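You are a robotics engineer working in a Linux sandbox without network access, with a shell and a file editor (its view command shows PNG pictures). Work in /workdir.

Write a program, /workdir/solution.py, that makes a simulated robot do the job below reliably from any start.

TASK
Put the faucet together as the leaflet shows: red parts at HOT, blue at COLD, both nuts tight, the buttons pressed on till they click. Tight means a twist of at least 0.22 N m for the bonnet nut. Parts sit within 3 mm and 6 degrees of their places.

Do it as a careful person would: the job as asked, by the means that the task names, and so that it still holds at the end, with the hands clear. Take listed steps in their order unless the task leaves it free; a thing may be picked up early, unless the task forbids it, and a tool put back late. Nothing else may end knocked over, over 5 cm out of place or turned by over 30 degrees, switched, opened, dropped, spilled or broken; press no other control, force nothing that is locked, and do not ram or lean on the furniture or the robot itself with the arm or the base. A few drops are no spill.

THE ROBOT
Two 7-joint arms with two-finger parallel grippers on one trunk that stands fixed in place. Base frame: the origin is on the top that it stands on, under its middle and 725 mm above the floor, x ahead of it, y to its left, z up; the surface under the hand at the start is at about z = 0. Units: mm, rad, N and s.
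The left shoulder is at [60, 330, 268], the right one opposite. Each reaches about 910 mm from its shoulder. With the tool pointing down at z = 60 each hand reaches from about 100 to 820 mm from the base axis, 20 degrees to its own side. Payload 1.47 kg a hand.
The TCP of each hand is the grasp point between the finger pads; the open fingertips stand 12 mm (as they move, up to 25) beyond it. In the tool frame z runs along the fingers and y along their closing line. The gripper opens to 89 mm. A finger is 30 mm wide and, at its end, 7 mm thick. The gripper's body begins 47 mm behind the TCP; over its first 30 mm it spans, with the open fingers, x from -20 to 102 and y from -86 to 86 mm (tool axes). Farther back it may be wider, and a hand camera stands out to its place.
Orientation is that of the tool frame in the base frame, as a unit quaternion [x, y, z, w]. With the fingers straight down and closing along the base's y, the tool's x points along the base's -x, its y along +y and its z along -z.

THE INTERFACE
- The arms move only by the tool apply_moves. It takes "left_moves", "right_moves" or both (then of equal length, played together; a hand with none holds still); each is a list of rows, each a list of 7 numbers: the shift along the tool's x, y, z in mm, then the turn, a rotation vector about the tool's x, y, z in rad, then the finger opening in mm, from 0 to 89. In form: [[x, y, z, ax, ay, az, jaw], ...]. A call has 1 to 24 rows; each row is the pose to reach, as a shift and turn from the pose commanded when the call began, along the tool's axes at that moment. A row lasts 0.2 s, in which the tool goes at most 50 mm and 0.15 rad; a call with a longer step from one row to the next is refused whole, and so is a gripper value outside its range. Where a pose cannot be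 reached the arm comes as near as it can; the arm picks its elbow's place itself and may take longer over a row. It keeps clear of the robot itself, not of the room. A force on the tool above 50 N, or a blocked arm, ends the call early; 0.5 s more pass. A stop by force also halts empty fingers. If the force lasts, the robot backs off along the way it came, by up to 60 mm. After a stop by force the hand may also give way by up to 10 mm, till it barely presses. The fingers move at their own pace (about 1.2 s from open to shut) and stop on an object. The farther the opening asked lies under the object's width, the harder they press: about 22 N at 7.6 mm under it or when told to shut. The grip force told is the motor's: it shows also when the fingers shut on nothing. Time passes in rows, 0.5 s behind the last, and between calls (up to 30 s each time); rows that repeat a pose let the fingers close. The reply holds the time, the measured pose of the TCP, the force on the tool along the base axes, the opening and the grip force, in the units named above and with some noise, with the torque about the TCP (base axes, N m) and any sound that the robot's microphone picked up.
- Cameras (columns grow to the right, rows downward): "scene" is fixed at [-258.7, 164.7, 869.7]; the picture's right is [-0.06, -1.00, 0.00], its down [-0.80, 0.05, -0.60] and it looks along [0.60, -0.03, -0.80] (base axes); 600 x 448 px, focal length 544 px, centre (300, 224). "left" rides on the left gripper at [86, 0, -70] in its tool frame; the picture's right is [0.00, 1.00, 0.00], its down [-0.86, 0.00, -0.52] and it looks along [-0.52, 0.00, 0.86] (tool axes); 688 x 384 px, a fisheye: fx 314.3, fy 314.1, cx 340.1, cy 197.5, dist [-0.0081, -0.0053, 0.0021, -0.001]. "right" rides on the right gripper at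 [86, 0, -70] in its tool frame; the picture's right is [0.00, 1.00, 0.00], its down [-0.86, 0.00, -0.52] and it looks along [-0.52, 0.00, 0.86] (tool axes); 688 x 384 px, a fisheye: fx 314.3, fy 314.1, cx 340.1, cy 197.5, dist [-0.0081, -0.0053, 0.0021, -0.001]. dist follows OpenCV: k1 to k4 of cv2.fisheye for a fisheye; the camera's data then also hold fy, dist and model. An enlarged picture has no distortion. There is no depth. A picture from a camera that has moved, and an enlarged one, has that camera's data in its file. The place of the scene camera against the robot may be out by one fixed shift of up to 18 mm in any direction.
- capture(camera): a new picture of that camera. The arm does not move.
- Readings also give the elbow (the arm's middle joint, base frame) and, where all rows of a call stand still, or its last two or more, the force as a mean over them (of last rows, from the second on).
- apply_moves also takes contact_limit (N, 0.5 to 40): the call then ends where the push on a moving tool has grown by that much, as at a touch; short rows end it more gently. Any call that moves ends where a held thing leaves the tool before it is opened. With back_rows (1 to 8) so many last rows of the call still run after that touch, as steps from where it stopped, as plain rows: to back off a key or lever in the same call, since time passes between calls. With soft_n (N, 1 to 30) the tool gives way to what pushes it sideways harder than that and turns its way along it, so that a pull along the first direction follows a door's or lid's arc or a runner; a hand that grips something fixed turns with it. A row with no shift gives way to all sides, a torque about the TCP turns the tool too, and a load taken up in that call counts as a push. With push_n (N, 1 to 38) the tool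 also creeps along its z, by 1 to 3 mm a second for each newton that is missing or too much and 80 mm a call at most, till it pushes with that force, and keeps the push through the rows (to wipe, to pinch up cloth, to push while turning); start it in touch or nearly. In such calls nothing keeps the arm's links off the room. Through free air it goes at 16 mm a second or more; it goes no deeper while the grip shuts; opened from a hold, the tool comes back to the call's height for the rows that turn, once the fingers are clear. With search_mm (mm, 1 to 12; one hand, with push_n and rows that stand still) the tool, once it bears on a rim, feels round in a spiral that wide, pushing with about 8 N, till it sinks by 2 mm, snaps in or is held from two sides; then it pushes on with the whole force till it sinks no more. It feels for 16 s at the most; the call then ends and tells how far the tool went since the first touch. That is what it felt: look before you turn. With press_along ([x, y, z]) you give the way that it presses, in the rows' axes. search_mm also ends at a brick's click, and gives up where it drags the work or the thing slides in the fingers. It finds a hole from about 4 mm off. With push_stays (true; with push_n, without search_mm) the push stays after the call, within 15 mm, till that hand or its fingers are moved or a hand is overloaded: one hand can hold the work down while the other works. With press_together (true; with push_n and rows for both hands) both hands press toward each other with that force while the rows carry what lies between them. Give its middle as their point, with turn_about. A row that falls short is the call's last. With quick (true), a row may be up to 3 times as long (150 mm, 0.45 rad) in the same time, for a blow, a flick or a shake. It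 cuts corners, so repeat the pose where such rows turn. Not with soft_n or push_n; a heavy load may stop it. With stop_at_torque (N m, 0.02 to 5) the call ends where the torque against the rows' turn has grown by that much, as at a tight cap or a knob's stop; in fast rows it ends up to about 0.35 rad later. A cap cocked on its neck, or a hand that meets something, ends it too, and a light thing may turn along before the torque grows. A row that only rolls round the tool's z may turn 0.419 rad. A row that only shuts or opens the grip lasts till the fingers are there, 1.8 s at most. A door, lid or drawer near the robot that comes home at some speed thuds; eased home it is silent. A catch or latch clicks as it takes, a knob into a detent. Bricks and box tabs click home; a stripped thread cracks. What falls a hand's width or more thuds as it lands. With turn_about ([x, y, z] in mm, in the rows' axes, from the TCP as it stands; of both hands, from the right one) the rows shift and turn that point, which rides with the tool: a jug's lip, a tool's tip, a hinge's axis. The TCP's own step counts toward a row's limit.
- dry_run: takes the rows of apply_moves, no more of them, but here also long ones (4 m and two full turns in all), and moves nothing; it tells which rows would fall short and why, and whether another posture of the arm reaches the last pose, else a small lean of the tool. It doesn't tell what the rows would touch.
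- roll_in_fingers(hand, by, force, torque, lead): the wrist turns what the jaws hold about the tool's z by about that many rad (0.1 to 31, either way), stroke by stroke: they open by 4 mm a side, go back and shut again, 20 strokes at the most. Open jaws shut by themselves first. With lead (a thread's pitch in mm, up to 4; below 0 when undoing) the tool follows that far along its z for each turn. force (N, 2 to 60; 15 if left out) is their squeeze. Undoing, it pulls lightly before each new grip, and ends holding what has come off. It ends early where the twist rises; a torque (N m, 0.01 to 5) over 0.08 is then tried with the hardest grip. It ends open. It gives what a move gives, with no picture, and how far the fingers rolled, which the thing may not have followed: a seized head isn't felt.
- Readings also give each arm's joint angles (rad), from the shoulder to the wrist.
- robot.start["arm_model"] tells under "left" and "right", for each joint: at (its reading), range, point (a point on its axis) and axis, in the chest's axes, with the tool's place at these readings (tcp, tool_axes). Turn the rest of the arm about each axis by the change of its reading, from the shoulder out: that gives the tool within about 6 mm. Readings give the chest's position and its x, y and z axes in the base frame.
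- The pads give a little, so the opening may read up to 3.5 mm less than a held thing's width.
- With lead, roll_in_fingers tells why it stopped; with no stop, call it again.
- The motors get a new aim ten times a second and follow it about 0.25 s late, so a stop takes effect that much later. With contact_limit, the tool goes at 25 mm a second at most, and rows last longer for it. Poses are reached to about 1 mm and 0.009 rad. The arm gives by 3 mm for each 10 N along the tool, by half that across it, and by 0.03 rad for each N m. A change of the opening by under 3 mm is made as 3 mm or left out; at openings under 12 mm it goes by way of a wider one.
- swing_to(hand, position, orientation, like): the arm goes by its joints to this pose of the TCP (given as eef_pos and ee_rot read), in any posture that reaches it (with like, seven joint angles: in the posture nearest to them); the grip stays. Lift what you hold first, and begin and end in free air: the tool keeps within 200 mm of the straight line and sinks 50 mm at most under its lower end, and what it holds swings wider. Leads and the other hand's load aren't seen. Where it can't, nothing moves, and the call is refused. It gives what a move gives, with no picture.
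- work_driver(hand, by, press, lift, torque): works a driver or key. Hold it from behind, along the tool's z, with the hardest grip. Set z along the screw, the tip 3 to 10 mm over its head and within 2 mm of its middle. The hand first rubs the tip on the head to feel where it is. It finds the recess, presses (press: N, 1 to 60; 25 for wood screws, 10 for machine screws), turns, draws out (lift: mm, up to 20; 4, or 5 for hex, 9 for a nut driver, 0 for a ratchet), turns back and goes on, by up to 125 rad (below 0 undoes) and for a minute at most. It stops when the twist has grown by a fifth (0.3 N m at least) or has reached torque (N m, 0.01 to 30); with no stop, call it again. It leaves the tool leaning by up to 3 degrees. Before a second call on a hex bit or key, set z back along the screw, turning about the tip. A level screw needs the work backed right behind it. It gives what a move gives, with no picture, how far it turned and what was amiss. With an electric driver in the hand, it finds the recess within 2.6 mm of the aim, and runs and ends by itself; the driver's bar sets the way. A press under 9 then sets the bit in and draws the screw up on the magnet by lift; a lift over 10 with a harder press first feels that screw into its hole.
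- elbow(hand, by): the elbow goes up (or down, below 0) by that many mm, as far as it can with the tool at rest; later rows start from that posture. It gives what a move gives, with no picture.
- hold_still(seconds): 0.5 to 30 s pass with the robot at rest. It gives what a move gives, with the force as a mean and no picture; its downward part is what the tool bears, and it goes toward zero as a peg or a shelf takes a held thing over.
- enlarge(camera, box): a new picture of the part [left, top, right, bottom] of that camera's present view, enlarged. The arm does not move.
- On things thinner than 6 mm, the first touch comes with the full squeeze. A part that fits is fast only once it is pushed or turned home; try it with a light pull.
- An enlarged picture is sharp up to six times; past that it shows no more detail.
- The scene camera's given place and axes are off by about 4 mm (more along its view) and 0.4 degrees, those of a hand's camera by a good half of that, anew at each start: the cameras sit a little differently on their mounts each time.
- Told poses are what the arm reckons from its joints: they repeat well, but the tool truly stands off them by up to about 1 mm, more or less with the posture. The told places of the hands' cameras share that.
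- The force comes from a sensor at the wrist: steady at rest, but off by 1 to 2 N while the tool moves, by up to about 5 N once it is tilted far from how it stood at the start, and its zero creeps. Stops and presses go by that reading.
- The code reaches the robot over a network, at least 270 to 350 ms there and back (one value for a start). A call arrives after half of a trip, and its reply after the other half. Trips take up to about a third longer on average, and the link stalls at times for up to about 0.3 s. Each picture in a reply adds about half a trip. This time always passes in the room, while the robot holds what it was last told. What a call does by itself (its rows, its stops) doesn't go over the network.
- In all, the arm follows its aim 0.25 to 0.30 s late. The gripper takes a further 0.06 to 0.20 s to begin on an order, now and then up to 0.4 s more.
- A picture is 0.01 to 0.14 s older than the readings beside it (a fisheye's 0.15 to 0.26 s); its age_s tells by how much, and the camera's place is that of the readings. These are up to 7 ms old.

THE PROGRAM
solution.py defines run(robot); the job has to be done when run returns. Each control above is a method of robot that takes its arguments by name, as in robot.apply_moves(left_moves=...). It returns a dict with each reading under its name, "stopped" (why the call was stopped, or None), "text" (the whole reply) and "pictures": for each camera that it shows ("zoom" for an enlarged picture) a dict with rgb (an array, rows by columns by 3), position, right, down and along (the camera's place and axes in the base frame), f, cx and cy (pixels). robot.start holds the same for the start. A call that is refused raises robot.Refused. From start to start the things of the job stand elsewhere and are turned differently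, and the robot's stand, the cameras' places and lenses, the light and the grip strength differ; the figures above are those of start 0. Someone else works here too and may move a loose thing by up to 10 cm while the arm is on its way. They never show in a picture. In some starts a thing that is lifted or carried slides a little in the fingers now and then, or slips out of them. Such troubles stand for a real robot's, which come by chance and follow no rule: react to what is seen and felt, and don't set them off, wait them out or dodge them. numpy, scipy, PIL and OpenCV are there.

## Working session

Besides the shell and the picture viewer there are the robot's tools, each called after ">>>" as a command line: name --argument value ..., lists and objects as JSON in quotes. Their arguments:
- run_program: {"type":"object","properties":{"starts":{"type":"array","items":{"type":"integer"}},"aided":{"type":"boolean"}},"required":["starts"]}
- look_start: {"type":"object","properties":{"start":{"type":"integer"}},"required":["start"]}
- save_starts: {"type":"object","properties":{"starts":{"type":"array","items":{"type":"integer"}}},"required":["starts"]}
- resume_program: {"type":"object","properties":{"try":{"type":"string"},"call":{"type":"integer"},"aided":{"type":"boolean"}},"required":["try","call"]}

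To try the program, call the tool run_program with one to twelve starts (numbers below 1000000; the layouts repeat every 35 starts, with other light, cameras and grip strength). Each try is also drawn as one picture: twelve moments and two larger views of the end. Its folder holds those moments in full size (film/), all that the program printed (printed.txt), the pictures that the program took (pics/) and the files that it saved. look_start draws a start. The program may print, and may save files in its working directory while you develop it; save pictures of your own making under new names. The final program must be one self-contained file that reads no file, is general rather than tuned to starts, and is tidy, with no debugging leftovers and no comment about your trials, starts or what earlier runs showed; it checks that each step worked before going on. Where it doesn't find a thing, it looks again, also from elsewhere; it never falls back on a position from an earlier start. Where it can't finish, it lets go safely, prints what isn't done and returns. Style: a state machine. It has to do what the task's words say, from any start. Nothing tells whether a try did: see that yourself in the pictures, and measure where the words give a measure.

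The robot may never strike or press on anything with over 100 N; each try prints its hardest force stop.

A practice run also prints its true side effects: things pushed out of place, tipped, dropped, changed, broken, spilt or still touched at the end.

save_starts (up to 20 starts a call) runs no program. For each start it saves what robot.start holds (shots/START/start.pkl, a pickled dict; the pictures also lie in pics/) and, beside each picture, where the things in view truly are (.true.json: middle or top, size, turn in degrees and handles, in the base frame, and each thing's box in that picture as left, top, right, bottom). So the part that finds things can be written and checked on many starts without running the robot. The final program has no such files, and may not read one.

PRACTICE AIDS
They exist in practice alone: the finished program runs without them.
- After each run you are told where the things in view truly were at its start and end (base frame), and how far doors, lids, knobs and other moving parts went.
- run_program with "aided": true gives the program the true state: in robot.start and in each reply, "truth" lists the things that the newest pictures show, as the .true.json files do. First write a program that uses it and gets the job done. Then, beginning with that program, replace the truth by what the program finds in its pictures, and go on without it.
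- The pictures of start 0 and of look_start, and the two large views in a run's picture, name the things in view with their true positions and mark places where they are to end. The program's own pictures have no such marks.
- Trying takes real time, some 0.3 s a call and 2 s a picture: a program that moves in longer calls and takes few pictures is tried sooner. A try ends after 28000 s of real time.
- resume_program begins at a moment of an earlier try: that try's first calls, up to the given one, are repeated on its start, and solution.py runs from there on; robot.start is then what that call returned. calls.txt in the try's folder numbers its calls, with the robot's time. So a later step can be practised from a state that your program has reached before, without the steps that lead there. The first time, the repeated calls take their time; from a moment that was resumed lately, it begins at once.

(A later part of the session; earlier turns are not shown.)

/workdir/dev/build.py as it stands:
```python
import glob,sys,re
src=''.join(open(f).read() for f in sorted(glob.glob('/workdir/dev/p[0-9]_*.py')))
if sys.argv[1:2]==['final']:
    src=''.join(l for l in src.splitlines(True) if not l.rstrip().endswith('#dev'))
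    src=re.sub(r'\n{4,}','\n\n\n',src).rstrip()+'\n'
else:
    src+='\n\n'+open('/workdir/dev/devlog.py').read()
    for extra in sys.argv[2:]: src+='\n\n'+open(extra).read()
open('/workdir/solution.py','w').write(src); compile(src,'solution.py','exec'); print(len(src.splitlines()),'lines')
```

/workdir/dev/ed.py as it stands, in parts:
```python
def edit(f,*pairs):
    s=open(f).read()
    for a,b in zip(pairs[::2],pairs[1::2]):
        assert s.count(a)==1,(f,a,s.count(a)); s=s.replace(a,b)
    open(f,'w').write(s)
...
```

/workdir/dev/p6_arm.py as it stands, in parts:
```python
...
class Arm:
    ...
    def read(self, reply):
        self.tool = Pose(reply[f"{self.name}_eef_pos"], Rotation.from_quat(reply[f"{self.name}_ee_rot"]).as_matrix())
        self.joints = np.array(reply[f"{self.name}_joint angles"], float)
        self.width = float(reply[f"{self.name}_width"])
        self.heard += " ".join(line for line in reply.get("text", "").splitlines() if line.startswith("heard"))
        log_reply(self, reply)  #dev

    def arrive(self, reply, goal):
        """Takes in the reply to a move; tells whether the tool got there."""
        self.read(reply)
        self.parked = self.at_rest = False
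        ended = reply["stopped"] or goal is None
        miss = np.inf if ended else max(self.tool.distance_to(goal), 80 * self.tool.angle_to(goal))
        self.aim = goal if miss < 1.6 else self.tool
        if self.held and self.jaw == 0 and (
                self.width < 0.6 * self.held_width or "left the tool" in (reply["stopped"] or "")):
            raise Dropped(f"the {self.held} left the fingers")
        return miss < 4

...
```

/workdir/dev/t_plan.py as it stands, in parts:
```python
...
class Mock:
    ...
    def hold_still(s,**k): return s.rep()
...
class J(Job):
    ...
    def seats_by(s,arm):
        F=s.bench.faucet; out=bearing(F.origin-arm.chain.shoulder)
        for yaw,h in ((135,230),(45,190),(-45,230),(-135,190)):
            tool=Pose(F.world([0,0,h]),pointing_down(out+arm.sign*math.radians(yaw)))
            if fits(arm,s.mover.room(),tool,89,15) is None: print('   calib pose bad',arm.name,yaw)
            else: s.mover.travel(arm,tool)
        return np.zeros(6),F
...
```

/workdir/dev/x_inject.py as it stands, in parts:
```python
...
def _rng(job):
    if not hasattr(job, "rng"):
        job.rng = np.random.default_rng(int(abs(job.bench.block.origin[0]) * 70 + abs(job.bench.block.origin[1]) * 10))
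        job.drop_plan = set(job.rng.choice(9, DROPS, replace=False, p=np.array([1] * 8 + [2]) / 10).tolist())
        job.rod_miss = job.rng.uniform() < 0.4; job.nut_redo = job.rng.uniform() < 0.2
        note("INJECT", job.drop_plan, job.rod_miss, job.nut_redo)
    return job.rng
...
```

```bash
cd /workdir/dev; export OMP_NUM_THREADS=1; python3 - <<'E'
from ed import *
edit('p6_arm.py','''        if self.held and self.jaw == 0 and (
                self.width < 0.6 * self.held_width or "left the tool" in (reply["stopped"] or "")):
''','''        if self.held and "left the tool" in (reply["stopped"] or ""):
            self.read(self.robot.hold_still(seconds=1.0))
        if self.held and self.jaw == 0 and self.width < 0.6 * self.held_width:
''')
edit('t_plan.py','((135,230),(45,190),(-45,230),(-135,190))','((135,230),(45,165),(-45,165),(-135,230))')
E
(timeout 550 python3 t_plan.py 0 2 4 6 8 10 > /tmp/a 2>&1 &  timeout 550 python3 t_plan.py 12 13 15 16 17 18 > /tmp/b 2>&1; wait); cat /tmp/a /tmp/b | grep -v "put together" | cut -c1-220; grep -A25 "the nut at HOT doesn't go down" /workdir/runs/018_start72/log.txt | sed 's/\["\(right\|left\) joints.*//' | cut -c1-200;  grep -B14 "no room at the blue" /workdir/runs/018_start74/log.txt | sed 's/\["\(right\|left\) joints.*//' | cut -c1-200
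```

```text
0 Rc(25) Lc p-15 s0(17) Lc(92) Ln(44) Ln(16) Lh p8 s-11(8) Lh(107) Rh p30 s0(11) Rh(39) Lb(64) Lb(14) Lr(25) sim 509 swings 55 cpu 11 
2 Rb p8 s0(8) Rc(24) Rc(36) Rn(69) Rn(35) Rh(86) Rh(21) Rb(64) Rb(20) Rr(25) sim 462 swings 49 cpu 8 
4 Rc(26) Rc(47) Rn(102) Rn(95) Rh(33) Rh p-15 s0(25) Rh(53) Rb(41) Rb(42) Rr(25) sim 452 swings 47 cpu 10 
6 Lc(5) Lc(32) Rn(27) Ln(2) Rh(27) Rh(26) Rb(9) Rb(105) Rr(25) sim 450 swings 46 cpu 9 
8 Lc(78) Lc(54) Ln(21) Ln p-8 s11(8) Ln(67) Lh(23) Lh(55) Lb(21) Lb(96) Lr(25) sim 465 swings 49 cpu 9 
10 Lc(35) Lc(5) Rn(31) Rn(41) Rh(29) Rh(9) Rb(29) Rb(82) Rr(25) sim 436 swings 45 cpu 8 
12 Rc(35) Lc(5) Rn(70) Rn(82) Rh(24) Rh p30 s0(57) Rh(67) Rb(34) Lb(53) Lr(25) sim 453 swings 48 cpu 8 
13 Lc(26) Lc(20) Ln(21) Rn(23) Rh(16) Rh(4) Rb(11) Rb(32) Lr(25) sim 448 swings 46 cpu 7 
15 Lc(22) Lc(94) Ln(26) Rn(38) Rh(27) Rh(57) Rb(24) Lb(95) Lr(25) sim 443 swings 47 cpu 7 
16 Rb p0 s7(5) Rc(44) Rc(7) Rn(44) Rn(81) Rh(103) Rh p-30 s0(12) Rh(63) Rb(86) Rb(82) Rr(25) sim 474 swings 47 cpu 7 
17 Rc(45) Rc(26) Rn(9) Rn(36) Rh(35) Rh(44) Rb(26) Rb(70) Lr(25) sim 440 swings 45 cpu 8 
18 Lc(30) Lc(20) Ln(14) Ln(5) Lh(63) Rh(32) Rb(15) Rb(31) Lr(25) sim 461 swings 47 cpu 12 
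 217.9 SETBACK the nut at HOT doesn't go down
 217.9 STATE recover nut at HOT
 217.9 move right [408.5 -85.9 177.2] 0 {}
 219.4    -> [407.9 -85.9 176.7] yaw -44.9 w 38.80 f [-0.1, 0.1, -1.2] Tz 0.02 q3 0.07  
 219.4 STATE insert nut at HOT
 220.8    -> [408.2 -85.8 176.5] yaw -44.9 w 38.80 f [0.2, 0.3, -1.0] Tz 0.01 q3 0.07  
 220.8 zoom 34 right [405.92 -84.45 156.66]
 220.8 steady 0.56 [ 0.12 -0.36  0.  ]
 220.8    option 0.64 [[406.3 -84.3 156.7] tilt 0 yaw -44.9 sup 0.56 fill 0.82 alone 0.72] [ 0.12 -0.36  0.  ]
 220.8    option 0.62 [[406.3 -84.1 153.5] tilt 0 yaw -44.9 sup 0.56 fill 0.84 alone 0.37] [ 0.01 -0.48  3.18]
 220.8    option 0.61 [[406.2 -84.1 153.4] tilt 0 yaw -44.9 sup 0.56 fill 0.84 alone 0.37] [ 0.01 -0.47  3.23]
 220.8    option 0.94 [[406.1 -84.3 158.1] tilt 14 yaw -44.9 sup 0.94 fill 0.88 alone 0.92] [-0.01 -0.19 -1.47]
 220.8    option 0.95 [[406.1 -84.3 158.1] tilt 14 yaw -44.9 sup 0.94 fill 0.88 alone 0.92] [-0.01 -0.2  -1.48]
 220.8    option 0.95 [[406.1 -84.3 158.1] tilt 14 yaw -44.9 sup 0.95 fill 0.88 alone 0.92] [-0.01 -0.19 -1.48]
 220.8    option 0.94 [[406.1 -84.3 158.2] tilt 15 yaw -44.9 sup 0.94 fill 0.88 alone 0.92] [-0.01 -0.19 -1.5 ]
 220.8    option 0.94 [[406.1 -84.3 158.1] tilt 14 yaw -44.9 sup 0.94 fill 0.88 alone 0.92] [-0.01 -0.21 -1.49]
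 220.8    option 0.95 [[406.1 -84.3 158.1] tilt 14 yaw -44.9 sup 0.94 fill 0.88 alone 0.92] [-0.01 -0.2  -1.48]
 220.8    option 0.88 [[407.1 -85.5 159.5] tilt 13 yaw -44.9 sup 0.98 fill 0.87 alone 0.92] [ 1.54 -0.05 -2.85]
 220.8    option 0.87 [[407.  -85.5 159.4] tilt 13 yaw -44.9 sup 0.97 fill 0.86 alone 0.92] [ 1.46 -0.06 -2.77]
 220.8    option 0.88 [[407.  -85.4 159.4] tilt 13 yaw -44.9 sup 0.97 fill 0.87 alone 0.92] [ 1.4  -0.08 -2.71]
 220.8    option 0.88 [[407.1 -85.5 159.5] tilt 13 yaw -44.9 sup 0.98 fill 0.87 alone 0.92] [ 1.52 -0.05 -2.82]
 220.8 TRUTH expected [406.08 -84.34 158.14] yaw -44.9 [('red cartridge', [409.0, -84.0, 91.0], 134.0, 0), ('bonnet nut', [409.0, -86.0, 159.0], -94.0, 13)]
 220.8 carried [-0.01 -0.19 -1.48] [ -0.   -14.31   0.  ]
 220.8 move right [407.88 -82.56 170.56] 0 {}
 225.3    -> [408.  -82.2 170.4] yaw -44.9 w 38.80 f [0.5, 0.1, -1.4] Tz 0.00 q3 0.16  
 225.3 move right [407.88 -82.56 103.36] 0 {'contact_limit': 4}
 642.2 zoom 44 right [ 648.06 -236.44    6.15]
 642.2 locate blue button [[ 638.7 -235.9    6.2] tilt 0 yaw 0.0 sup 1.00 fill 0.89 alone 1.00]
 642.2 letter blue 0.91 30.00
 642.2 move right [ 638.66 -235.93   27.08] 29.68 {'contact_limit': 6}
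 647.1    -> [ 638.8 -235.6   26.7] yaw -14.9 w 30.00 f [0.9, 0.6, 0.2] Tz 0.00 q3 -0.00  
 647.1 move right [ 638.66 -235.93   27.08] 0 {}
 648.8    -> [ 638.8 -235.6   26.9] yaw -14.9 w 18.90 f [0.9, 0.7, 0.2] Tz 0.00 q3 -0.00  
 650.1    -> [ 638.8 -235.6   26.9] yaw -14.9 w 18.90 f [0.7, 0.7, 0.4] Tz 0.00 q3 -0.00  
 650.1 zoom 45 right [ 638.73 -235.66    6.35]
 650.1 gripped 0.97 [-0.51  0.4  -0.  ]
 650.1 letter blue 0.64 24.00
 650.1 move right [ 638.66 -235.93   93.08] 0 {}
 652.7    -> [ 638.5 -235.8   93.6] yaw -14.9 w 18.90 f [1.1, 0.7, 0.2] Tz -0.01 q3 -0.01  
 652.7 STATE insert blue button at COLD
 652.7 SETBACK the hand has no room at the blue button at COLD
```

```bash
cd /workdir/dev; sed -i 's/job.rng = np.random.default_rng(int(abs/job.rng = np.random.default_rng(1 + int(abs/' x_inject.py; python3 build.py dev x_inject.py
```

```text
2383 lines
```

>>> run_program --starts '[112,113,114,115,116,117,118,119,120,121,122,123]' --aided true

```text
start 112: the program ran to its end; ended at 2645 s after 601 calls; force stops 0; side effects: none; picture: runs/019_start112/film.png
truly, at the start (base frame, mm): red cartridge middle [231.0, 123.0, 34.0], turned -41.0 degrees; cross handle middle [230.0, -88.0, 12.0], turned 161.0 degrees; blue cartridge middle [383.0, -109.0, 34.0], turned 88.0 degrees; cross handle middle [288.0, -324.0, 12.0], turned -13.0 degrees; pop-up rod middle [530.0, 219.0, 45.0], turned -126.0 degrees; bonnet nut middle [128.0, 43.0, 7.0], turned 6.0 degrees; red index button middle [230.0, -203.0, 6.0], turned 113.0 degrees; bonnet nut middle [64.0, 82.0, 7.0], turned -41.0 degrees; blue index button middle [204.0, 6.0, 6.0], turned 1.0 degrees; drilled block middle [505.0, 237.0, 20.0], turned -126.0 degrees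; leaflet middle [661.0, -62.0, 133.0], turned -128.0 degrees
truly, at the end (base frame, mm): red cartridge middle [411.0, 85.0, 91.0], turned -132.0 degrees; cross handle middle [339.0, 13.0, 108.0], turned -135.0 degrees; blue cartridge middle [339.0, 13.0, 91.0], turned 45.0 degrees; cross handle middle [411.0, 86.0, 108.0], turned 45.0 degrees; pop-up rod middle [386.0, 38.0, 96.0], turned -71.0 degrees; bonnet nut middle [411.0, 85.0, 79.0], turned -94.0 degrees; red index button middle [411.0, 85.0, 126.0], turned -136.0 degrees; bonnet nut middle [339.0, 13.0, 79.0], turned 106.0 degrees; blue index button middle [339.0, 13.0, 126.0], turned -134.0 degrees; chrome polish bottle middle [247.0, -530.0, 85.0], turned -135.0 degrees
Setback: injected drop of the red cartridge.
Setback: the nut at HOT didn't get tight.
Setback: the nut at HOT didn't get tight.
Setback: the nut at HOT didn't get tight.
Setback: the nut at HOT didn't get tight.
Setback: the nut at HOT didn't get tight.
Setback: the nut at HOT didn't get tight.
Setback: the nut at HOT didn't get tight.
Setback: the nut at HOT didn't get tight.
Setback: the fingers didn't close on the handle.
Setback: injected drop of the rod.
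Setback: the fingers didn't close on the rod.
Setback: the rod needs another grip.
The faucet is put together.

start 113: the program ran to its end; ended at 1787 s after 379 calls; force stops 0; side effects: none; picture: runs/019_start113/film.png
truly, at the start (base frame, mm): red cartridge middle [419.0, 410.0, 34.0], turned -144.0 degrees; cross handle middle [385.0, 288.0, 12.0], turned 103.0 degrees; blue cartridge middle [654.0, 426.0, 34.0], turned 154.0 degrees; cross handle middle [209.0, -169.0, 12.0], turned 134.0 degrees; pop-up rod middle [626.0, 257.0, 45.0], turned -130.0 degrees; bonnet nut middle [327.0, 165.0, 7.0], turned 11.0 degrees; red index button middle [374.0, -35.0, 6.0], turned 130.0 degrees; bonnet nut middle [290.0, 14.0, 7.0], turned 106.0 degrees; blue index button middle [248.0, -62.0, 6.0], turned 74.0 degrees; leaflet middle [675.0, 3.0, 133.0], turned -139.0 degrees; drilled block middle [603.0, 277.0, 20.0], turned -130.0 degrees
truly, at the end (base frame, mm): red cartridge middle [481.0, 157.0, 91.0], turned -136.0 degrees; cross handle middle [385.0, 288.0, 12.0], turned 103.0 degrees; blue cartridge middle [410.0, 84.0, 91.0], turned -135.0 degrees; cross handle middle [209.0, -169.0, 12.0], turned 134.0 degrees; pop-up rod middle [626.0, 257.0, 45.0], turned -130.0 degrees; bonnet nut middle [327.0, 165.0, 7.0], turned 11.0 degrees; red index button middle [374.0, -35.0, 6.0], turned 130.0 degrees; bonnet nut middle [482.0, 156.0, 84.0], turned -30.0 degrees; blue index button middle [248.0, -62.0, 6.0], turned 74.0 degrees; chrome polish bottle middle [318.0, -460.0, 85.0], turned -135.0 degrees
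Setback: the nut at HOT didn't get tight.
Setback: the nut at HOT didn't get tight.
Setback: the nut at HOT didn't get tight.
Setback: the nut at HOT didn't get tight.
Setback: the nut at HOT didn't get tight.
Setback: the nut at HOT didn't get tight.
Setback: the nut at HOT didn't get tight.
Setback: the nut at HOT didn't get tight.
Setback: the nut at HOT didn't get tight.
Setback: the nut at HOT didn't get tight.
Setback: the nut at HOT didn't get tight.
Setback: the nut at HOT didn't get tight.
Setback: the nut at HOT didn't get tight.
Setback: the nut at HOT didn't get tight.
Not done: nut at HOT, nut at COLD, handle at HOT, handle at COLD, red button at HOT, blue button at COLD, rod at the middle

start 114: the program ran to its end; ended at 812 s after 335 calls; force stops 0; side effects: none; picture: runs/019_start114/film.png
truly, at the start (base frame, mm): red cartridge middle [482.0, 366.0, 34.0], turned 74.0 degrees; cross handle middle [446.0, -60.0, 12.0], turned 109.0 degrees; blue cartridge middle [593.0, 333.0, 34.0], turned -108.0 degrees; cross handle middle [117.0, -75.0, 12.0], turned -97.0 degrees; pop-up rod middle [546.0, 219.0, 45.0], turned -133.0 degrees; bonnet nut middle [263.0, 121.0, 7.0], turned -51.0 degrees; red index button middle [234.0, -63.0, 6.0], turned -152.0 degrees; bonnet nut middle [135.0, 19.0, 7.0], turned 113.0 degrees; blue index button middle [211.0, -96.0, 6.0], turned -64.0 degrees; leaflet middle [586.0, -137.0, 133.0], turned -136.0 degrees; drilled block middle [524.0, 239.0, 20.0], turned -133.0 degrees
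truly, at the end (base frame, mm): red cartridge middle [411.0, 85.0, 91.0], turned 45.0 degrees; cross handle middle [412.0, 86.0, 108.0], turned 135.0 degrees; blue cartridge middle [339.0, 13.0, 91.0], turned -135.0 degrees; cross handle middle [339.0, 14.0, 108.0], turned -135.0 degrees; pop-up rod middle [387.0, 37.0, 96.0], turned -73.0 degrees; bonnet nut middle [339.0, 13.0, 79.0], turned -120.0 degrees; red index button middle [411.0, 85.0, 126.0], turned -136.0 degrees; bonnet nut middle [411.0, 85.0, 79.0], turned -154.0 degrees; blue index button middle [339.0, 13.0, 126.0], turned -135.0 degrees; leaflet middle [586.0, -137.0, 133.0], turned -136.0 degrees; chrome polish bottle middle [247.0, -530.0, 85.0], turned -135.0 degrees
Setback: injected drop of the nut.
Setback: the fingers didn't close on the nut.
Setback: injected drop of the handle.
The faucet is put together.

start 115: the program ran to its end; ended at 470 s after 205 calls; force stops 0; side effects: none; picture: runs/019_start115/film.png
truly, at the start (base frame, mm): red cartridge middle [205.0, -259.0, 34.0], turned 104.0 degrees; cross handle middle [524.0, -82.0, 12.0], turned 152.0 degrees; blue cartridge middle [318.0, -52.0, 34.0], turned 80.0 degrees; cross handle middle [295.0, -308.0, 12.0], turned 54.0 degrees; pop-up rod middle [209.0, 30.0, 45.0], turned -66.0 degrees; bonnet nut middle [502.0, -318.0, 7.0], turned -161.0 degrees; red index button middle [582.0, -198.0, 6.0], turned -33.0 degrees; bonnet nut middle [608.0, -398.0, 7.0], turned -85.0 degrees; blue index button middle [680.0, -385.0, 6.0], turned 137.0 degrees; leaflet middle [615.0, 49.0, 133.0], turned -48.0 degrees; drilled block middle [181.0, 18.0, 20.0], turned -66.0 degrees
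truly, at the end (base frame, mm): red cartridge middle [374.0, -120.0, 91.0], turned -45.0 degrees; cross handle middle [524.0, -82.0, 12.0], turned 152.0 degrees; blue cartridge middle [446.0, -192.0, 91.0], turned 135.0 degrees; cross handle middle [295.0, -308.0, 12.0], turned 54.0 degrees; pop-up rod middle [209.0, 30.0, 45.0], turned -66.0 degrees; bonnet nut middle [374.0, -120.0, 79.0], turned 148.0 degrees; red index button middle [582.0, -198.0, 6.0], turned -33.0 degrees; bonnet nut middle [608.0, -398.0, 7.0], turned -85.0 degrees; blue index button middle [680.0, -385.0, 6.0], turned 137.0 degrees; drilled block middle [181.0, 18.0, 20.0], turned -66.0 degrees; leaflet middle [615.0, 49.0, 133.0], turned -48.0 degrees; faucet grease jar middle [269.0, 410.0, 20.0], turned -45.0 degrees
Setback: injected drop of the red cartridge.
Setback: 89.2 is not a number from 0 to 89.
Setback: 89.2 is not a number from 0 to 89.
Setback: 89.2 is not a number from 0 to 89.
Setback: 89.2 is not a number from 0 to 89.
Setback: 89.2 is not a number from 0 to 89.
Setback: 89.2 is not a number from 0 to 89.
Setback: 89.2 is not a number from 0 to 89.
Setback: 89.2 is not a number from 0 to 89.
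Setback: 89.2 is not a number from 0 to 89.
Setback: 89.2 is not a number from 0 to 89.
Setback: 89.2 is not a number from 0 to 89.
Setback: 89.2 is not a number from 0 to 89.
Setback: 89.2 is not a number from 0 to 89.
Setback: 89.2 is not a number from 0 to 89.
Not done: nut at HOT, nut at COLD, handle at HOT, handle at COLD, red button at HOT, blue button at COLD, rod at the middle

start 116: the program ran to its end; ended at 835 s after 379 calls; force stops 0; side effects: none; picture: runs/019_start116/film.png
truly, at the start (base frame, mm): red cartridge middle [298.0, 291.0, 34.0], turned -12.0 degrees; cross handle middle [438.0, -33.0, 12.0], turned -128.0 degrees; blue cartridge middle [217.0, 134.0, 34.0], turned 13.0 degrees; cross handle middle [155.0, 18.0, 12.0], turned 73.0 degrees; pop-up rod middle [558.0, 210.0, 45.0], turned -160.0 degrees; bonnet nut middle [200.0, -55.0, 7.0], turned -141.0 degrees; red index button middle [317.0, -128.0, 6.0], turned -113.0 degrees; bonnet nut middle [135.0, -192.0, 7.0], turned -37.0 degrees; blue index button middle [283.0, -174.0, 6.0], turned 59.0 degrees; leaflet middle [657.0, -63.0, 133.0], turned -137.0 degrees
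truly, at the end (base frame, mm): cross handle middle [340.0, 13.0, 108.0], turned 135.0 degrees; blue cartridge middle [339.0, 13.0, 91.0], turned 45.0 degrees; cross handle middle [411.0, 84.0, 108.0], turned 135.0 degrees; pop-up rod middle [386.0, 37.0, 96.0], turned -100.0 degrees; bonnet nut middle [411.0, 85.0, 79.0], turned -36.0 degrees; red index button middle [411.0, 85.0, 126.0], turned -136.0 degrees; bonnet nut middle [339.0, 13.0, 79.0], turned -132.0 degrees; blue index button middle [339.0, 13.0, 126.0], turned -134.0 degrees; leaflet middle [657.0, -63.0, 133.0], turned -137.0 degrees
Setback: injected drop of the red cartridge.
Setback: the nut left the fingers.
Setback: the handle left the fingers.
Setback: the fingers didn't close on the blue button.
Setback: injected drop of the blue button.
The faucet is put together.

start 117: the program ran to its end; ended at 528 s after 174 calls; force stops 0; side effects: none; picture: runs/019_start117/film.png
truly, at the start (base frame, mm): red cartridge middle [192.0, 6.0, 34.0], turned 22.0 degrees; cross handle middle [469.0, 150.0, 12.0], turned 34.0 degrees; blue cartridge middle [331.0, -92.0, 34.0], turned -57.0 degrees; cross handle middle [803.0, -42.0, 12.0], turned 132.0 degrees; pop-up rod middle [184.0, -76.0, 45.0], turned -14.0 degrees; bonnet nut middle [560.0, -266.0, 7.0], turned 18.0 degrees; red index button middle [576.0, 56.0, 6.0], turned -17.0 degrees; bonnet nut middle [660.0, -180.0, 7.0], turned 83.0 degrees; blue index button middle [717.0, 194.0, 6.0], turned -91.0 degrees; leaflet middle [402.0, 330.0, 133.0], turned -1.0 degrees; drilled block middle [177.0, -105.0, 20.0], turned -14.0 degrees
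truly, at the end (base frame, mm): red cartridge middle [349.0, 30.0, 91.0], turned 0.0 degrees; cross handle middle [469.0, 150.0, 12.0], turned 34.0 degrees; blue cartridge middle [451.0, 30.0, 91.0], turned 0.0 degrees; cross handle middle [803.0, -42.0, 12.0], turned 132.0 degrees; pop-up rod middle [184.0, -76.0, 45.0], turned -14.0 degrees; bonnet nut middle [349.0, 30.0, 84.0], turned 38.0 degrees; red index button middle [576.0, 56.0, 6.0], turned -17.0 degrees; bonnet nut middle [660.0, -180.0, 7.0], turned 83.0 degrees; blue index button middle [717.0, 194.0, 6.0], turned -91.0 degrees; drilled block middle [177.0, -105.0, 20.0], turned -14.0 degrees; leaflet middle [402.0, 330.0, 133.0], turned -1.0 degrees
Setback: injected drop of the red cartridge.
Setback: the red cartridge at HOT sits 23.4 mm high.
Setback: the nut at HOT didn't get tight.
Setback: there is no clear way for the right arm.
Setback: there is no clear way for the left arm.
Setback: there is no clear way for the left arm.
Setback: there is no clear way for the right arm.
Setback: there is no clear way for the right arm.
Setback: there is no clear way for the left arm.
Setback: there is no clear way for the left arm.
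Setback: there is no clear way for the right arm.
Setback: there is no clear way for the right arm.
Setback: there is no clear way for the left arm.
Setback: there is no clear way for the right arm.
Setback: there is no clear way for the left arm.
Setback: there is no clear way for the left arm.
Not done: nut at HOT, nut at COLD, handle at HOT, handle at COLD, red button at HOT, blue button at COLD, rod at the middle

start 118: the program ran to its end; ended at 999 s after 461 calls; force stops 0; side effects: none; picture: runs/019_start118/film.png
truly, at the start (base frame, mm): red cartridge middle [205.0, 123.0, 34.0], turned 137.0 degrees; cross handle middle [330.0, -201.0, 12.0], turned 11.0 degrees; blue cartridge middle [237.0, 177.0, 34.0], turned -15.0 degrees; cross handle middle [101.0, -87.0, 12.0], turned -96.0 degrees; pop-up rod middle [574.0, 217.0, 45.0], turned -108.0 degrees; bonnet nut middle [158.0, 37.0, 7.0], turned -103.0 degrees; red index button middle [274.0, -71.0, 6.0], turned 151.0 degrees; bonnet nut middle [88.0, 122.0, 7.0], turned 172.0 degrees; blue index button middle [241.0, -95.0, 6.0], turned 25.0 degrees; leaflet middle [616.0, -78.0, 133.0], turned -131.0 degrees; drilled block middle [545.0, 226.0, 20.0], turned -108.0 degrees
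truly, at the end (base frame, mm): red cartridge middle [411.0, 85.0, 91.0], turned -135.0 degrees; cross handle middle [411.0, 85.0, 108.0], turned 135.0 degrees; blue cartridge middle [339.0, 13.0, 91.0], turned 45.0 degrees; cross handle middle [339.0, 14.0, 108.0], turned -45.0 degrees; pop-up rod middle [388.0, 37.0, 96.0], turned -57.0 degrees; bonnet nut middle [339.0, 13.0, 79.0], turned -4.0 degrees; red index button middle [411.0, 85.0, 126.0], turned -134.0 degrees; bonnet nut middle [411.0, 85.0, 79.0], turned 111.0 degrees; blue index button middle [339.0, 13.0, 126.0], turned -137.0 degrees; chrome polish bottle middle [247.0, -530.0, 85.0], turned -135.0 degrees
Setback: injected drop of the nut.
Setback: injected drop of the rod.
Setback: the fingers didn't close on the rod.
Setback: the fingers didn't close on the rod.
Setback: the fingers didn't close on the rod.
Setback: the fingers didn't close on the rod.
Setback: the rod needs another grip.
Setback: the fingers didn't close on the rod.
The faucet is put together.

start 119: the program ran to its end; ended at 812 s after 357 calls; force stops 0; side effects: none; picture: runs/019_start119/film.png
truly, at the start (base frame, mm): red cartridge middle [300.0, 51.0, 34.0], turned 147.0 degrees; cross handle middle [575.0, -530.0, 12.0], turned -61.0 degrees; blue cartridge middle [363.0, 71.0, 34.0], turned -54.0 degrees; cross handle middle [789.0, -302.0, 12.0], turned 28.0 degrees; pop-up rod middle [198.0, -19.0, 45.0], turned -29.0 degrees; bonnet nut middle [536.0, -357.0, 7.0], turned 139.0 degrees; red index button middle [590.0, -192.0, 6.0], turned -15.0 degrees; bonnet nut middle [604.0, -295.0, 7.0], turned -10.0 degrees; blue index button middle [724.0, -261.0, 6.0], turned 24.0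 degrees; leaflet middle [582.0, 102.0, 133.0], turned -58.0 degrees; drilled block middle [184.0, -45.0, 20.0], turned -29.0 degrees
truly, at the end (base frame, mm): red cartridge middle [409.0, -84.0, 91.0], turned 135.0 degrees; cross handle middle [481.0, -156.0, 108.0], turned 45.0 degrees; blue cartridge middle [481.0, -156.0, 91.0], turned -45.0 degrees; cross handle middle [409.0, -84.0, 108.0], turned -45.0 degrees; pop-up rod middle [457.0, -108.0, 96.0], turned 166.0 degrees; bonnet nut middle [409.0, -84.0, 79.0], turned 76.0 degrees; red index button middle [409.0, -84.0, 126.0], turned 136.0 degrees; bonnet nut middle [482.0, -156.0, 79.0], turned -73.0 degrees; blue index button middle [481.0, -156.0, 126.0], turned -45.0 degrees; faucet grease jar middle [304.0, 445.0, 20.0], turned -45.0 degrees; leaflet middle [582.0, 102.0, 133.0], turned -58.0 degrees
Setback: injected drop of the handle.
Setback: injected drop of the handle.
The faucet is put together.

start 120: the program ran to its end; ended at 861 s after 376 calls; force stops 0; side effects: none; picture: runs/019_start120/film.png
truly, at the start (base frame, mm): red cartridge middle [511.0, 279.0, 34.0], turned 150.0 degrees; cross handle middle [271.0, -30.0, 12.0], turned 28.0 degrees; blue cartridge middle [625.0, 449.0, 34.0], turned 85.0 degrees; cross handle middle [359.0, -182.0, 12.0], turned 146.0 degrees; pop-up rod middle [706.0, 212.0, 45.0], turned -141.0 degrees; bonnet nut middle [258.0, 228.0, 7.0], turned 159.0 degrees; red index button middle [298.0, 34.0, 6.0], turned 55.0 degrees; bonnet nut middle [224.0, 85.0, 7.0], turned -137.0 degrees; blue index button middle [231.0, -183.0, 6.0], turned 114.0 degrees
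truly, at the end (base frame, mm): red cartridge middle [482.0, 156.0, 91.0], turned -135.0 degrees; cross handle middle [482.0, 155.0, 108.0], turned 45.0 degrees; blue cartridge middle [410.0, 84.0, 91.0], turned 45.0 degrees; cross handle middle [410.0, 84.0, 108.0], turned 135.0 degrees; pop-up rod middle [458.0, 109.0, 96.0], turned 80.0 degrees; bonnet nut middle [409.0, 84.0, 79.0], turned 116.0 degrees; red index button middle [482.0, 156.0, 126.0], turned 44.0 degrees; bonnet nut middle [482.0, 156.0, 79.0], turned -65.0 degrees; blue index button middle [410.0, 84.0, 126.0], turned -133.0 degrees
Setback: the red cartridge left the fingers.
Setback: injected drop of the red button.
Setback: the hand has no room at the blue button at COLD.
Setback: the rod has missed its tube.
The faucet is put together.

start 121: the program ran to its end; ended at 1070 s after 446 calls; force stops 0; side effects: none; picture: runs/019_start121/film.png
truly, at the start (base frame, mm): red cartridge middle [216.0, -30.0, 34.0], turned 63.0 degrees; cross handle middle [239.0, -277.0, 12.0], turned -77.0 degrees; blue cartridge middle [380.0, -84.0, 34.0], turned -78.0 degrees; cross handle middle [302.0, -516.0, 12.0], turned -3.0 degrees; pop-up rod middle [161.0, -101.0, 45.0], turned -45.0 degrees; bonnet nut middle [497.0, -355.0, 7.0], turned -94.0 degrees; red index button middle [453.0, -176.0, 6.0], turned -173.0 degrees; bonnet nut middle [476.0, -564.0, 7.0], turned 34.0 degrees; blue index button middle [592.0, -343.0, 6.0], turned 101.0 degrees; leaflet middle [558.0, -11.0, 133.0], turned -45.0 degrees
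truly, at the end (base frame, mm): red cartridge middle [339.0, -155.0, 91.0], turned -45.0 degrees; cross handle middle [411.0, -227.0, 108.0], turned 135.0 degrees; blue cartridge middle [411.0, -227.0, 91.0], turned -44.0 degrees; cross handle middle [338.0, -155.0, 108.0], turned -45.0 degrees; pop-up rod middle [387.0, -178.0, 96.0], turned 157.0 degrees; bonnet nut middle [339.0, -155.0, 79.0], turned -157.0 degrees; red index button middle [339.0, -155.0, 126.0], turned 136.0 degrees; bonnet nut middle [411.0, -227.0, 79.0], turned 0.0 degrees; blue index button middle [411.0, -227.0, 126.0], turned -44.0 degrees
Setback: injected drop of the red cartridge.
Setback: the handle left the fingers.
Setback: injected drop of the handle.
Setback: the rod has missed its tube.
The faucet is put together.

start 122: the program ran to its end; ended at 977 s after 470 calls; force stops 0; side effects: none; picture: runs/019_start122/film.png
truly, at the start (base frame, mm): red cartridge middle [476.0, -16.0, 34.0], turned -134.0 degrees; cross handle middle [177.0, 75.0, 12.0], turned 26.0 degrees; blue cartridge middle [536.0, 70.0, 34.0], turned 174.0 degrees; cross handle middle [326.0, -94.0, 12.0], turned -81.0 degrees; pop-up rod middle [673.0, 185.0, 45.0], turned -151.0 degrees; bonnet nut middle [338.0, 248.0, 7.0], turned 59.0 degrees; red index button middle [391.0, -47.0, 6.0], turned 15.0 degrees; bonnet nut middle [193.0, 233.0, 7.0], turned 11.0 degrees; blue index button middle [268.0, -180.0, 6.0], turned 12.0 degrees; leaflet middle [600.0, -127.0, 133.0], turned -139.0 degrees; chrome polish bottle middle [318.0, -460.0, 85.0], turned -135.0 degrees
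truly, at the end (base frame, mm): red cartridge middle [482.0, 156.0, 91.0], turned -135.0 degrees; cross handle middle [482.0, 156.0, 108.0], turned 45.0 degrees; blue cartridge middle [410.0, 84.0, 91.0], turned -135.0 degrees; cross handle middle [409.0, 84.0, 108.0], turned -45.0 degrees; pop-up rod middle [458.0, 108.0, 96.0], turned -93.0 degrees; bonnet nut middle [482.0, 156.0, 79.0], turned 101.0 degrees; red index button middle [482.0, 156.0, 126.0], turned -135.0 degrees; bonnet nut middle [409.0, 84.0, 79.0], turned -33.0 degrees; blue index button middle [410.0, 84.0, 126.0], turned -135.0 degrees; chrome polish bottle middle [318.0, -460.0, 85.0], turned -135.0 degrees; leaflet middle [600.0, -127.0, 133.0], turned -139.0 degrees
Setback: the red cartridge left the fingers.
Setback: injected drop of the blue cartridge.
Setback: injected drop of the red button.
Setback: the rod has missed its tube.
The faucet is put together.

start 123: the program ran to its end; ended at 805 s after 352 calls; force stops 0; side effects: none; picture: runs/019_start123/film.png
truly, at the start (base frame, mm): red cartridge middle [659.0, 354.0, 34.0], turned 38.0 degrees; cross handle middle [256.0, 271.0, 12.0], turned 36.0 degrees; blue cartridge middle [647.0, 290.0, 34.0], turned -41.0 degrees; cross handle middle [260.0, -149.0, 12.0], turned -106.0 degrees; pop-up rod middle [588.0, 252.0, 45.0], turned -118.0 degrees; bonnet nut middle [247.0, -5.0, 7.0], turned 26.0 degrees; red index button middle [317.0, -61.0, 6.0], turned 127.0 degrees; bonnet nut middle [86.0, -53.0, 7.0], turned 122.0 degrees; blue index button middle [282.0, -40.0, 6.0], turned -48.0 degrees; leaflet middle [583.0, -3.0, 133.0], turned -130.0 degrees; drilled block middle [561.0,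 266.0, 20.0], turned -118.0 degrees
truly, at the end (base frame, mm): red cartridge middle [411.0, 156.0, 91.0], turned 45.0 degrees; cross handle middle [339.0, 84.0, 108.0], turned 45.0 degrees; blue cartridge middle [339.0, 84.0, 91.0], turned 45.0 degrees; cross handle middle [411.0, 156.0, 108.0], turned 45.0 degrees; pop-up rod middle [387.0, 109.0, 96.0], turned -73.0 degrees; bonnet nut middle [411.0, 156.0, 79.0], turned 114.0 degrees; red index button middle [411.0, 156.0, 126.0], turned 45.0 degrees; bonnet nut middle [339.0, 84.0, 79.0], turned -153.0 degrees; blue index button middle [339.0, 84.0, 126.0], turned -135.0 degrees; chrome polish bottle middle [247.0, -460.0, 85.0], turned -135.0 degrees
Setback: injected drop of the blue cartridge.
Setback: injected drop of the handle.
The faucet is put together.
```

```bash
cd /workdir/dev; ls; wc -l p*.py; cat p6_arm.py
```

```text
base0.py
build.py
devlog.py
e1.py
e2.py
e3.py
e4.py
e5.py
e6.py
e_1.py
e_2.py
e_3.py
e_4.py
ed.py
lib.py
mdrop.py
old
p1_geom.py
p2_kin.py
p3_survey.py
p4_parts.py
p5_room.py
p6_arm.py
p7_bench.py
p8_plan.py
p9_job.py
par.sh
s19.py
sheet.py
summ.py
t1.py
t_bar.py
t_cal.py
t_cal2.py
t_cal3.py
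t_cal4.py
t_cal5.py
t_carry.py
t_dims.py
t_dist.py
t_drop.py
t_fit0.py
t_fitz.py
t_h.py
t_held.py
t_inhand.py
t_let.py
t_map.py
t_mdrop.py
t_mis.py
t_nl.py
t_plan.py
t_ref.py
t_replay.py
t_rests.py
t_rod.py
t_rod2.py
t_show.py
t_sleeve.py
t_slid.py
t_stats.py
t_strange.py
t_survey.py
t_w.py
t_z.py
util.py
v2
v3
v4
v5
v6
x_common.py
x_drop.py
x_inject.py
x_ref.py
zs.py
   208 p1_geom.py
    46 p2_kin.py
   153 p3_survey.py
   423 p4_parts.py
   103 p5_room.py
   186 p6_arm.py
   248 p7_bench.py
   409 p8_plan.py
   541 p9_job.py
  2317 total
# --------------------------------------------------------------------------
# An arm with its gripper and camera
# --------------------------------------------------------------------------

class Setback(Exception):
    """A step went otherwise than planned."""


class Dropped(Setback):
    """The part has left the fingers."""


class Arm:
    def __init__(self, robot, name, sign):
        self.robot, self.name, self.sign = robot, name, sign
        self.chain = Chain(robot.start["arm_model"][name], np.array(robot.start["chest position"], float), sign)
        self.held = self.in_hand = self.held_width = self.faucet = None
        self.parked, self.at_rest = False, True
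        self.heard = ""
        self.read(robot.start)
        self.aim, self.jaw = self.tool, self.width
        self.lens = robot.start["pictures"][name]
        self.mount = self.tool.inverse().carrying(Pose(self.lens["position"], camera_axes(self.lens)))
        self.mount_error = np.zeros(6)

    def read(self, reply):
        self.tool = Pose(reply[f"{self.name}_eef_pos"], Rotation.from_quat(reply[f"{self.name}_ee_rot"]).as_matrix())
        self.joints = np.array(reply[f"{self.name}_joint angles"], float)
        self.width = float(reply[f"{self.name}_width"])
        self.heard += " ".join(line for line in reply.get("text", "").splitlines() if line.startswith("heard"))
        log_reply(self, reply)  #dev

    def arrive(self, reply, goal):
        """Takes in the reply to a move; tells whether the tool got there."""
        self.read(reply)
        self.parked = self.at_rest = False
        ended = reply["stopped"] or goal is None
        miss = np.inf if ended else max(self.tool.distance_to(goal), 80 * self.tool.angle_to(goal))
        self.aim = goal if miss < 1.6 else self.tool
        if self.held and "left the tool" in (reply["stopped"] or ""):
            self.read(self.robot.hold_still(seconds=1.0))
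        if self.held and self.jaw == 0 and self.width < 0.6 * self.held_width:
            raise Dropped(f"the {self.held} left the fingers")
        return miss < 4

    def settle(self):
        if not self.at_rest:
            self.read(self.robot.hold_still(seconds=0.5))
            self.at_rest = True

    def swing(self, goal, joints):
        note("swing", self.name, goal.origin, np.degrees([yaw_of(goal.axes), math.pi - goal.tilt()]))  #dev
        reply = self.robot.swing_to(hand=self.name, position=goal.origin.tolist(), like=joints.tolist(),
                                    orientation=Rotation.from_matrix(goal.axes).as_quat().tolist())
        if not self.arrive(reply, goal):
            raise Setback(f"the {self.name} arm's swing ended short: {reply['stopped']}")

    def rows(self, poses):
        back = self.aim.inverse()
        return [[*step.origin.tolist(), *rotvec(step.axes).tolist(), float(self.jaw)]
                for step in map(back.carrying, poses)]

    def follow(self, poses, **options):
        """Goes through the poses; tells whether it reached the last."""
        while poses:
            part, poses = poses[:24], poses[24:]
            note("move", self.name, part[-1].origin, self.jaw, options)  #dev
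            reply = self.robot.apply_moves(**{f"{self.name}_moves": self.rows(part)}, **options)
            if not self.arrive(reply, None if "push_n" in options else part[-1]):
                return False
        return True

    def way(self, goal, step=30.0, start=None):
        """Poses along the straight line to the goal."""
        start = start or self.aim
        shift, rotation = goal.origin - start.origin, rotvec(goal.axes @ start.axes.T)
        count = max(1, math.ceil(max(np.linalg.norm(shift) / step, np.linalg.norm(rotation) / 0.12)))
        return [start.turned(rotation * k / count, start.origin).moved(shift * k / count) for k in range(1, count + 1)]

    def go(self, goal, step=30.0, **options):
        return self.follow(self.way(goal, step), **options)

    def grip(self, jaw):
        if jaw == 0 or abs(jaw - self.width) >= 3:
            self.jaw = jaw
            self.follow([self.aim])

    def let_go(self):
        self.held = None
        self.grip(float(np.clip(self.width + PLAY, 22, 89)))

    def push(self, force, rows=3, **options):
        """Presses straight down."""
        if self.aim.axes[2, 2] > -0.99:
            options["press_along"] = (-self.aim.axes[2]).tolist()
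        self.follow([self.aim] * rows, push_n=force, **options)

    def screw(self, by, **options):
        """Turns what lies between the jaws along its thread; returns how far, and why it stopped."""
        reply = self.robot.roll_in_fingers(hand=self.name, by=by, force=20, lead=math.copysign(THREAD_LEAD, by), **options)
        self.held = None
        self.arrive(reply, None)
        self.jaw = self.width
        note("turned", reply["stopped"], "|", [line for line in reply["text"].splitlines() if "rolled" in line])  #dev
        return abs(reply["fingers rolled"]), reply["stopped"] or ""

    def posture(self, goal):
        return self.chain.posture(goal.origin, goal.axes)

    def links(self, joints):
        """The middles of balls that fill the arm from the shoulder on, and the tool's pose."""
        points, axes, tcp, tool_axes = self.chain.forward(joints)
        inward = -self.sign * axes[1]
        balls = [np.linspace(points[1] + 60 * inward, points[2], 4), np.linspace(points[3], points[4], 7),
                 points[3] + np.outer((40, -40), axes[3]), points[5] + np.outer((30, -30), axes[5])]
        return np.vstack(balls), Pose(tcp, tool_axes)

    def clearance(self, room, joints, width, load=None):
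        """The least gap between the room's solids and the arm, the hand or the points of its load."""
        (_, *balls), tool = self.links(joints)
        points = hand_points(round(width))
        gaps = room.distances(np.vstack([balls, tool.world(points if load is None else np.vstack([points, load]))]))
        return min(gaps[:len(balls)].min() - LINK_RADIUS, gaps[len(balls):].min())

    def load(self):
        return self.in_hand.world(self.held.kind.shape.points[::3]) if self.held else None

    def solids(self, joints):
        balls, tool = self.links(joints)
        balls = np.vstack([balls, tool.world([[0, 0, -20], [0, 0, -100], [0, 0, -200], [60, 0, -90]])])
        return [column(ball, LINK_RADIUS, ball[2] + LINK_RADIUS, ball[2] - LINK_RADIUS) for ball in balls]

    def foot(self):
        return column(self.chain.shoulder, 64, 200)

    def view(self, picture):
        return corrected_view(picture, self.tool.axes, self.mount_error)

    def capture(self):
        return self.view(self.robot.capture(camera=self.name)["pictures"][self.name])

    def enlarge(self, point, half):
        """A picture of the surroundings of a point; its place is reckoned from the tool's, which moves go by."""
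        self.settle()
        camera = self.tool.carrying(self.mount)
        wide = View(self.lens, camera.origin, camera.axes)
        reach = int(np.clip(half * wide.scale(point), 24, 190))
        x, y = np.clip(wide.project(point), reach, wide.size - reach).astype(int).tolist()
        picture = self.robot.enlarge(camera=self.name, box=[x - reach, y - reach, x + reach, y + reach])["pictures"]["zoom"]
        log_zoom(self, picture, point)  #dev
        return dict(picture, position=self.tool.origin + camera_axes(picture) @ (self.mount.origin @ self.mount.axes))

    def fingers_in(self, view):
        canvas = np.zeros(view.rgb.shape[:2], np.uint8)
        for piece in finger_pieces(self.width):
            fill_hull(canvas, view.project(self.tool.world(piece)), 1)
        return cv2.dilate(canvas, np.ones((7, 7)))


def corrected_view(picture, tool_axes, error):
    """The view of a camera that sits off its told place by a shift and a turn in the tool's axes."""
    return View(picture, picture["position"] + tool_axes @ error[:3], turn(tool_axes @ error[3:6]) @ camera_axes(picture))


def calibrate(sightings, faucet):
    """The camera's mounting error and the faucet's frame that suit the sightings of the seats, or None."""
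    def misses(values):
        frame, found = Frame([*values[6:8], 0.0], values[8]), []
        for picture, tool_axes, side, pixel in sightings:
            view = corrected_view(picture, tool_axes, values)
            seat = frame.world([0, side * SEAT_OFFSET, SEAT_TOP])
            found.append((view.project(seat) - pixel) / view.scale(seat))
        return np.array(found)

    def costs(values, trust):
        return np.concatenate([(trust * misses(values)).ravel() / 0.22, values[:3] / 2.3, values[3:6] / 0.003])

    fit, trust = np.array([0.0] * 6 + [*faucet.origin[:2], faucet.yaw]), 1.0
    for _ in range(4):
        fit = least_squares(costs, fit, args=(trust,), x_scale=[1] * 3 + [0.005] * 3 + [1, 1, 0.01]).x
        errors = np.linalg.norm(misses(fit), axis=1, keepdims=True)
        trust = 1 / np.hypot(1, errors / 0.3)
    note("calibrate", fit[:3], fit[3:6] * 1000, fit[6:8], np.degrees(fit[8]), errors.ravel())  #dev
    return (fit[:6], Frame([*fit[6:8], 0.0], fit[8])) if np.sum(errors < 0.6) >= 7 else None
```

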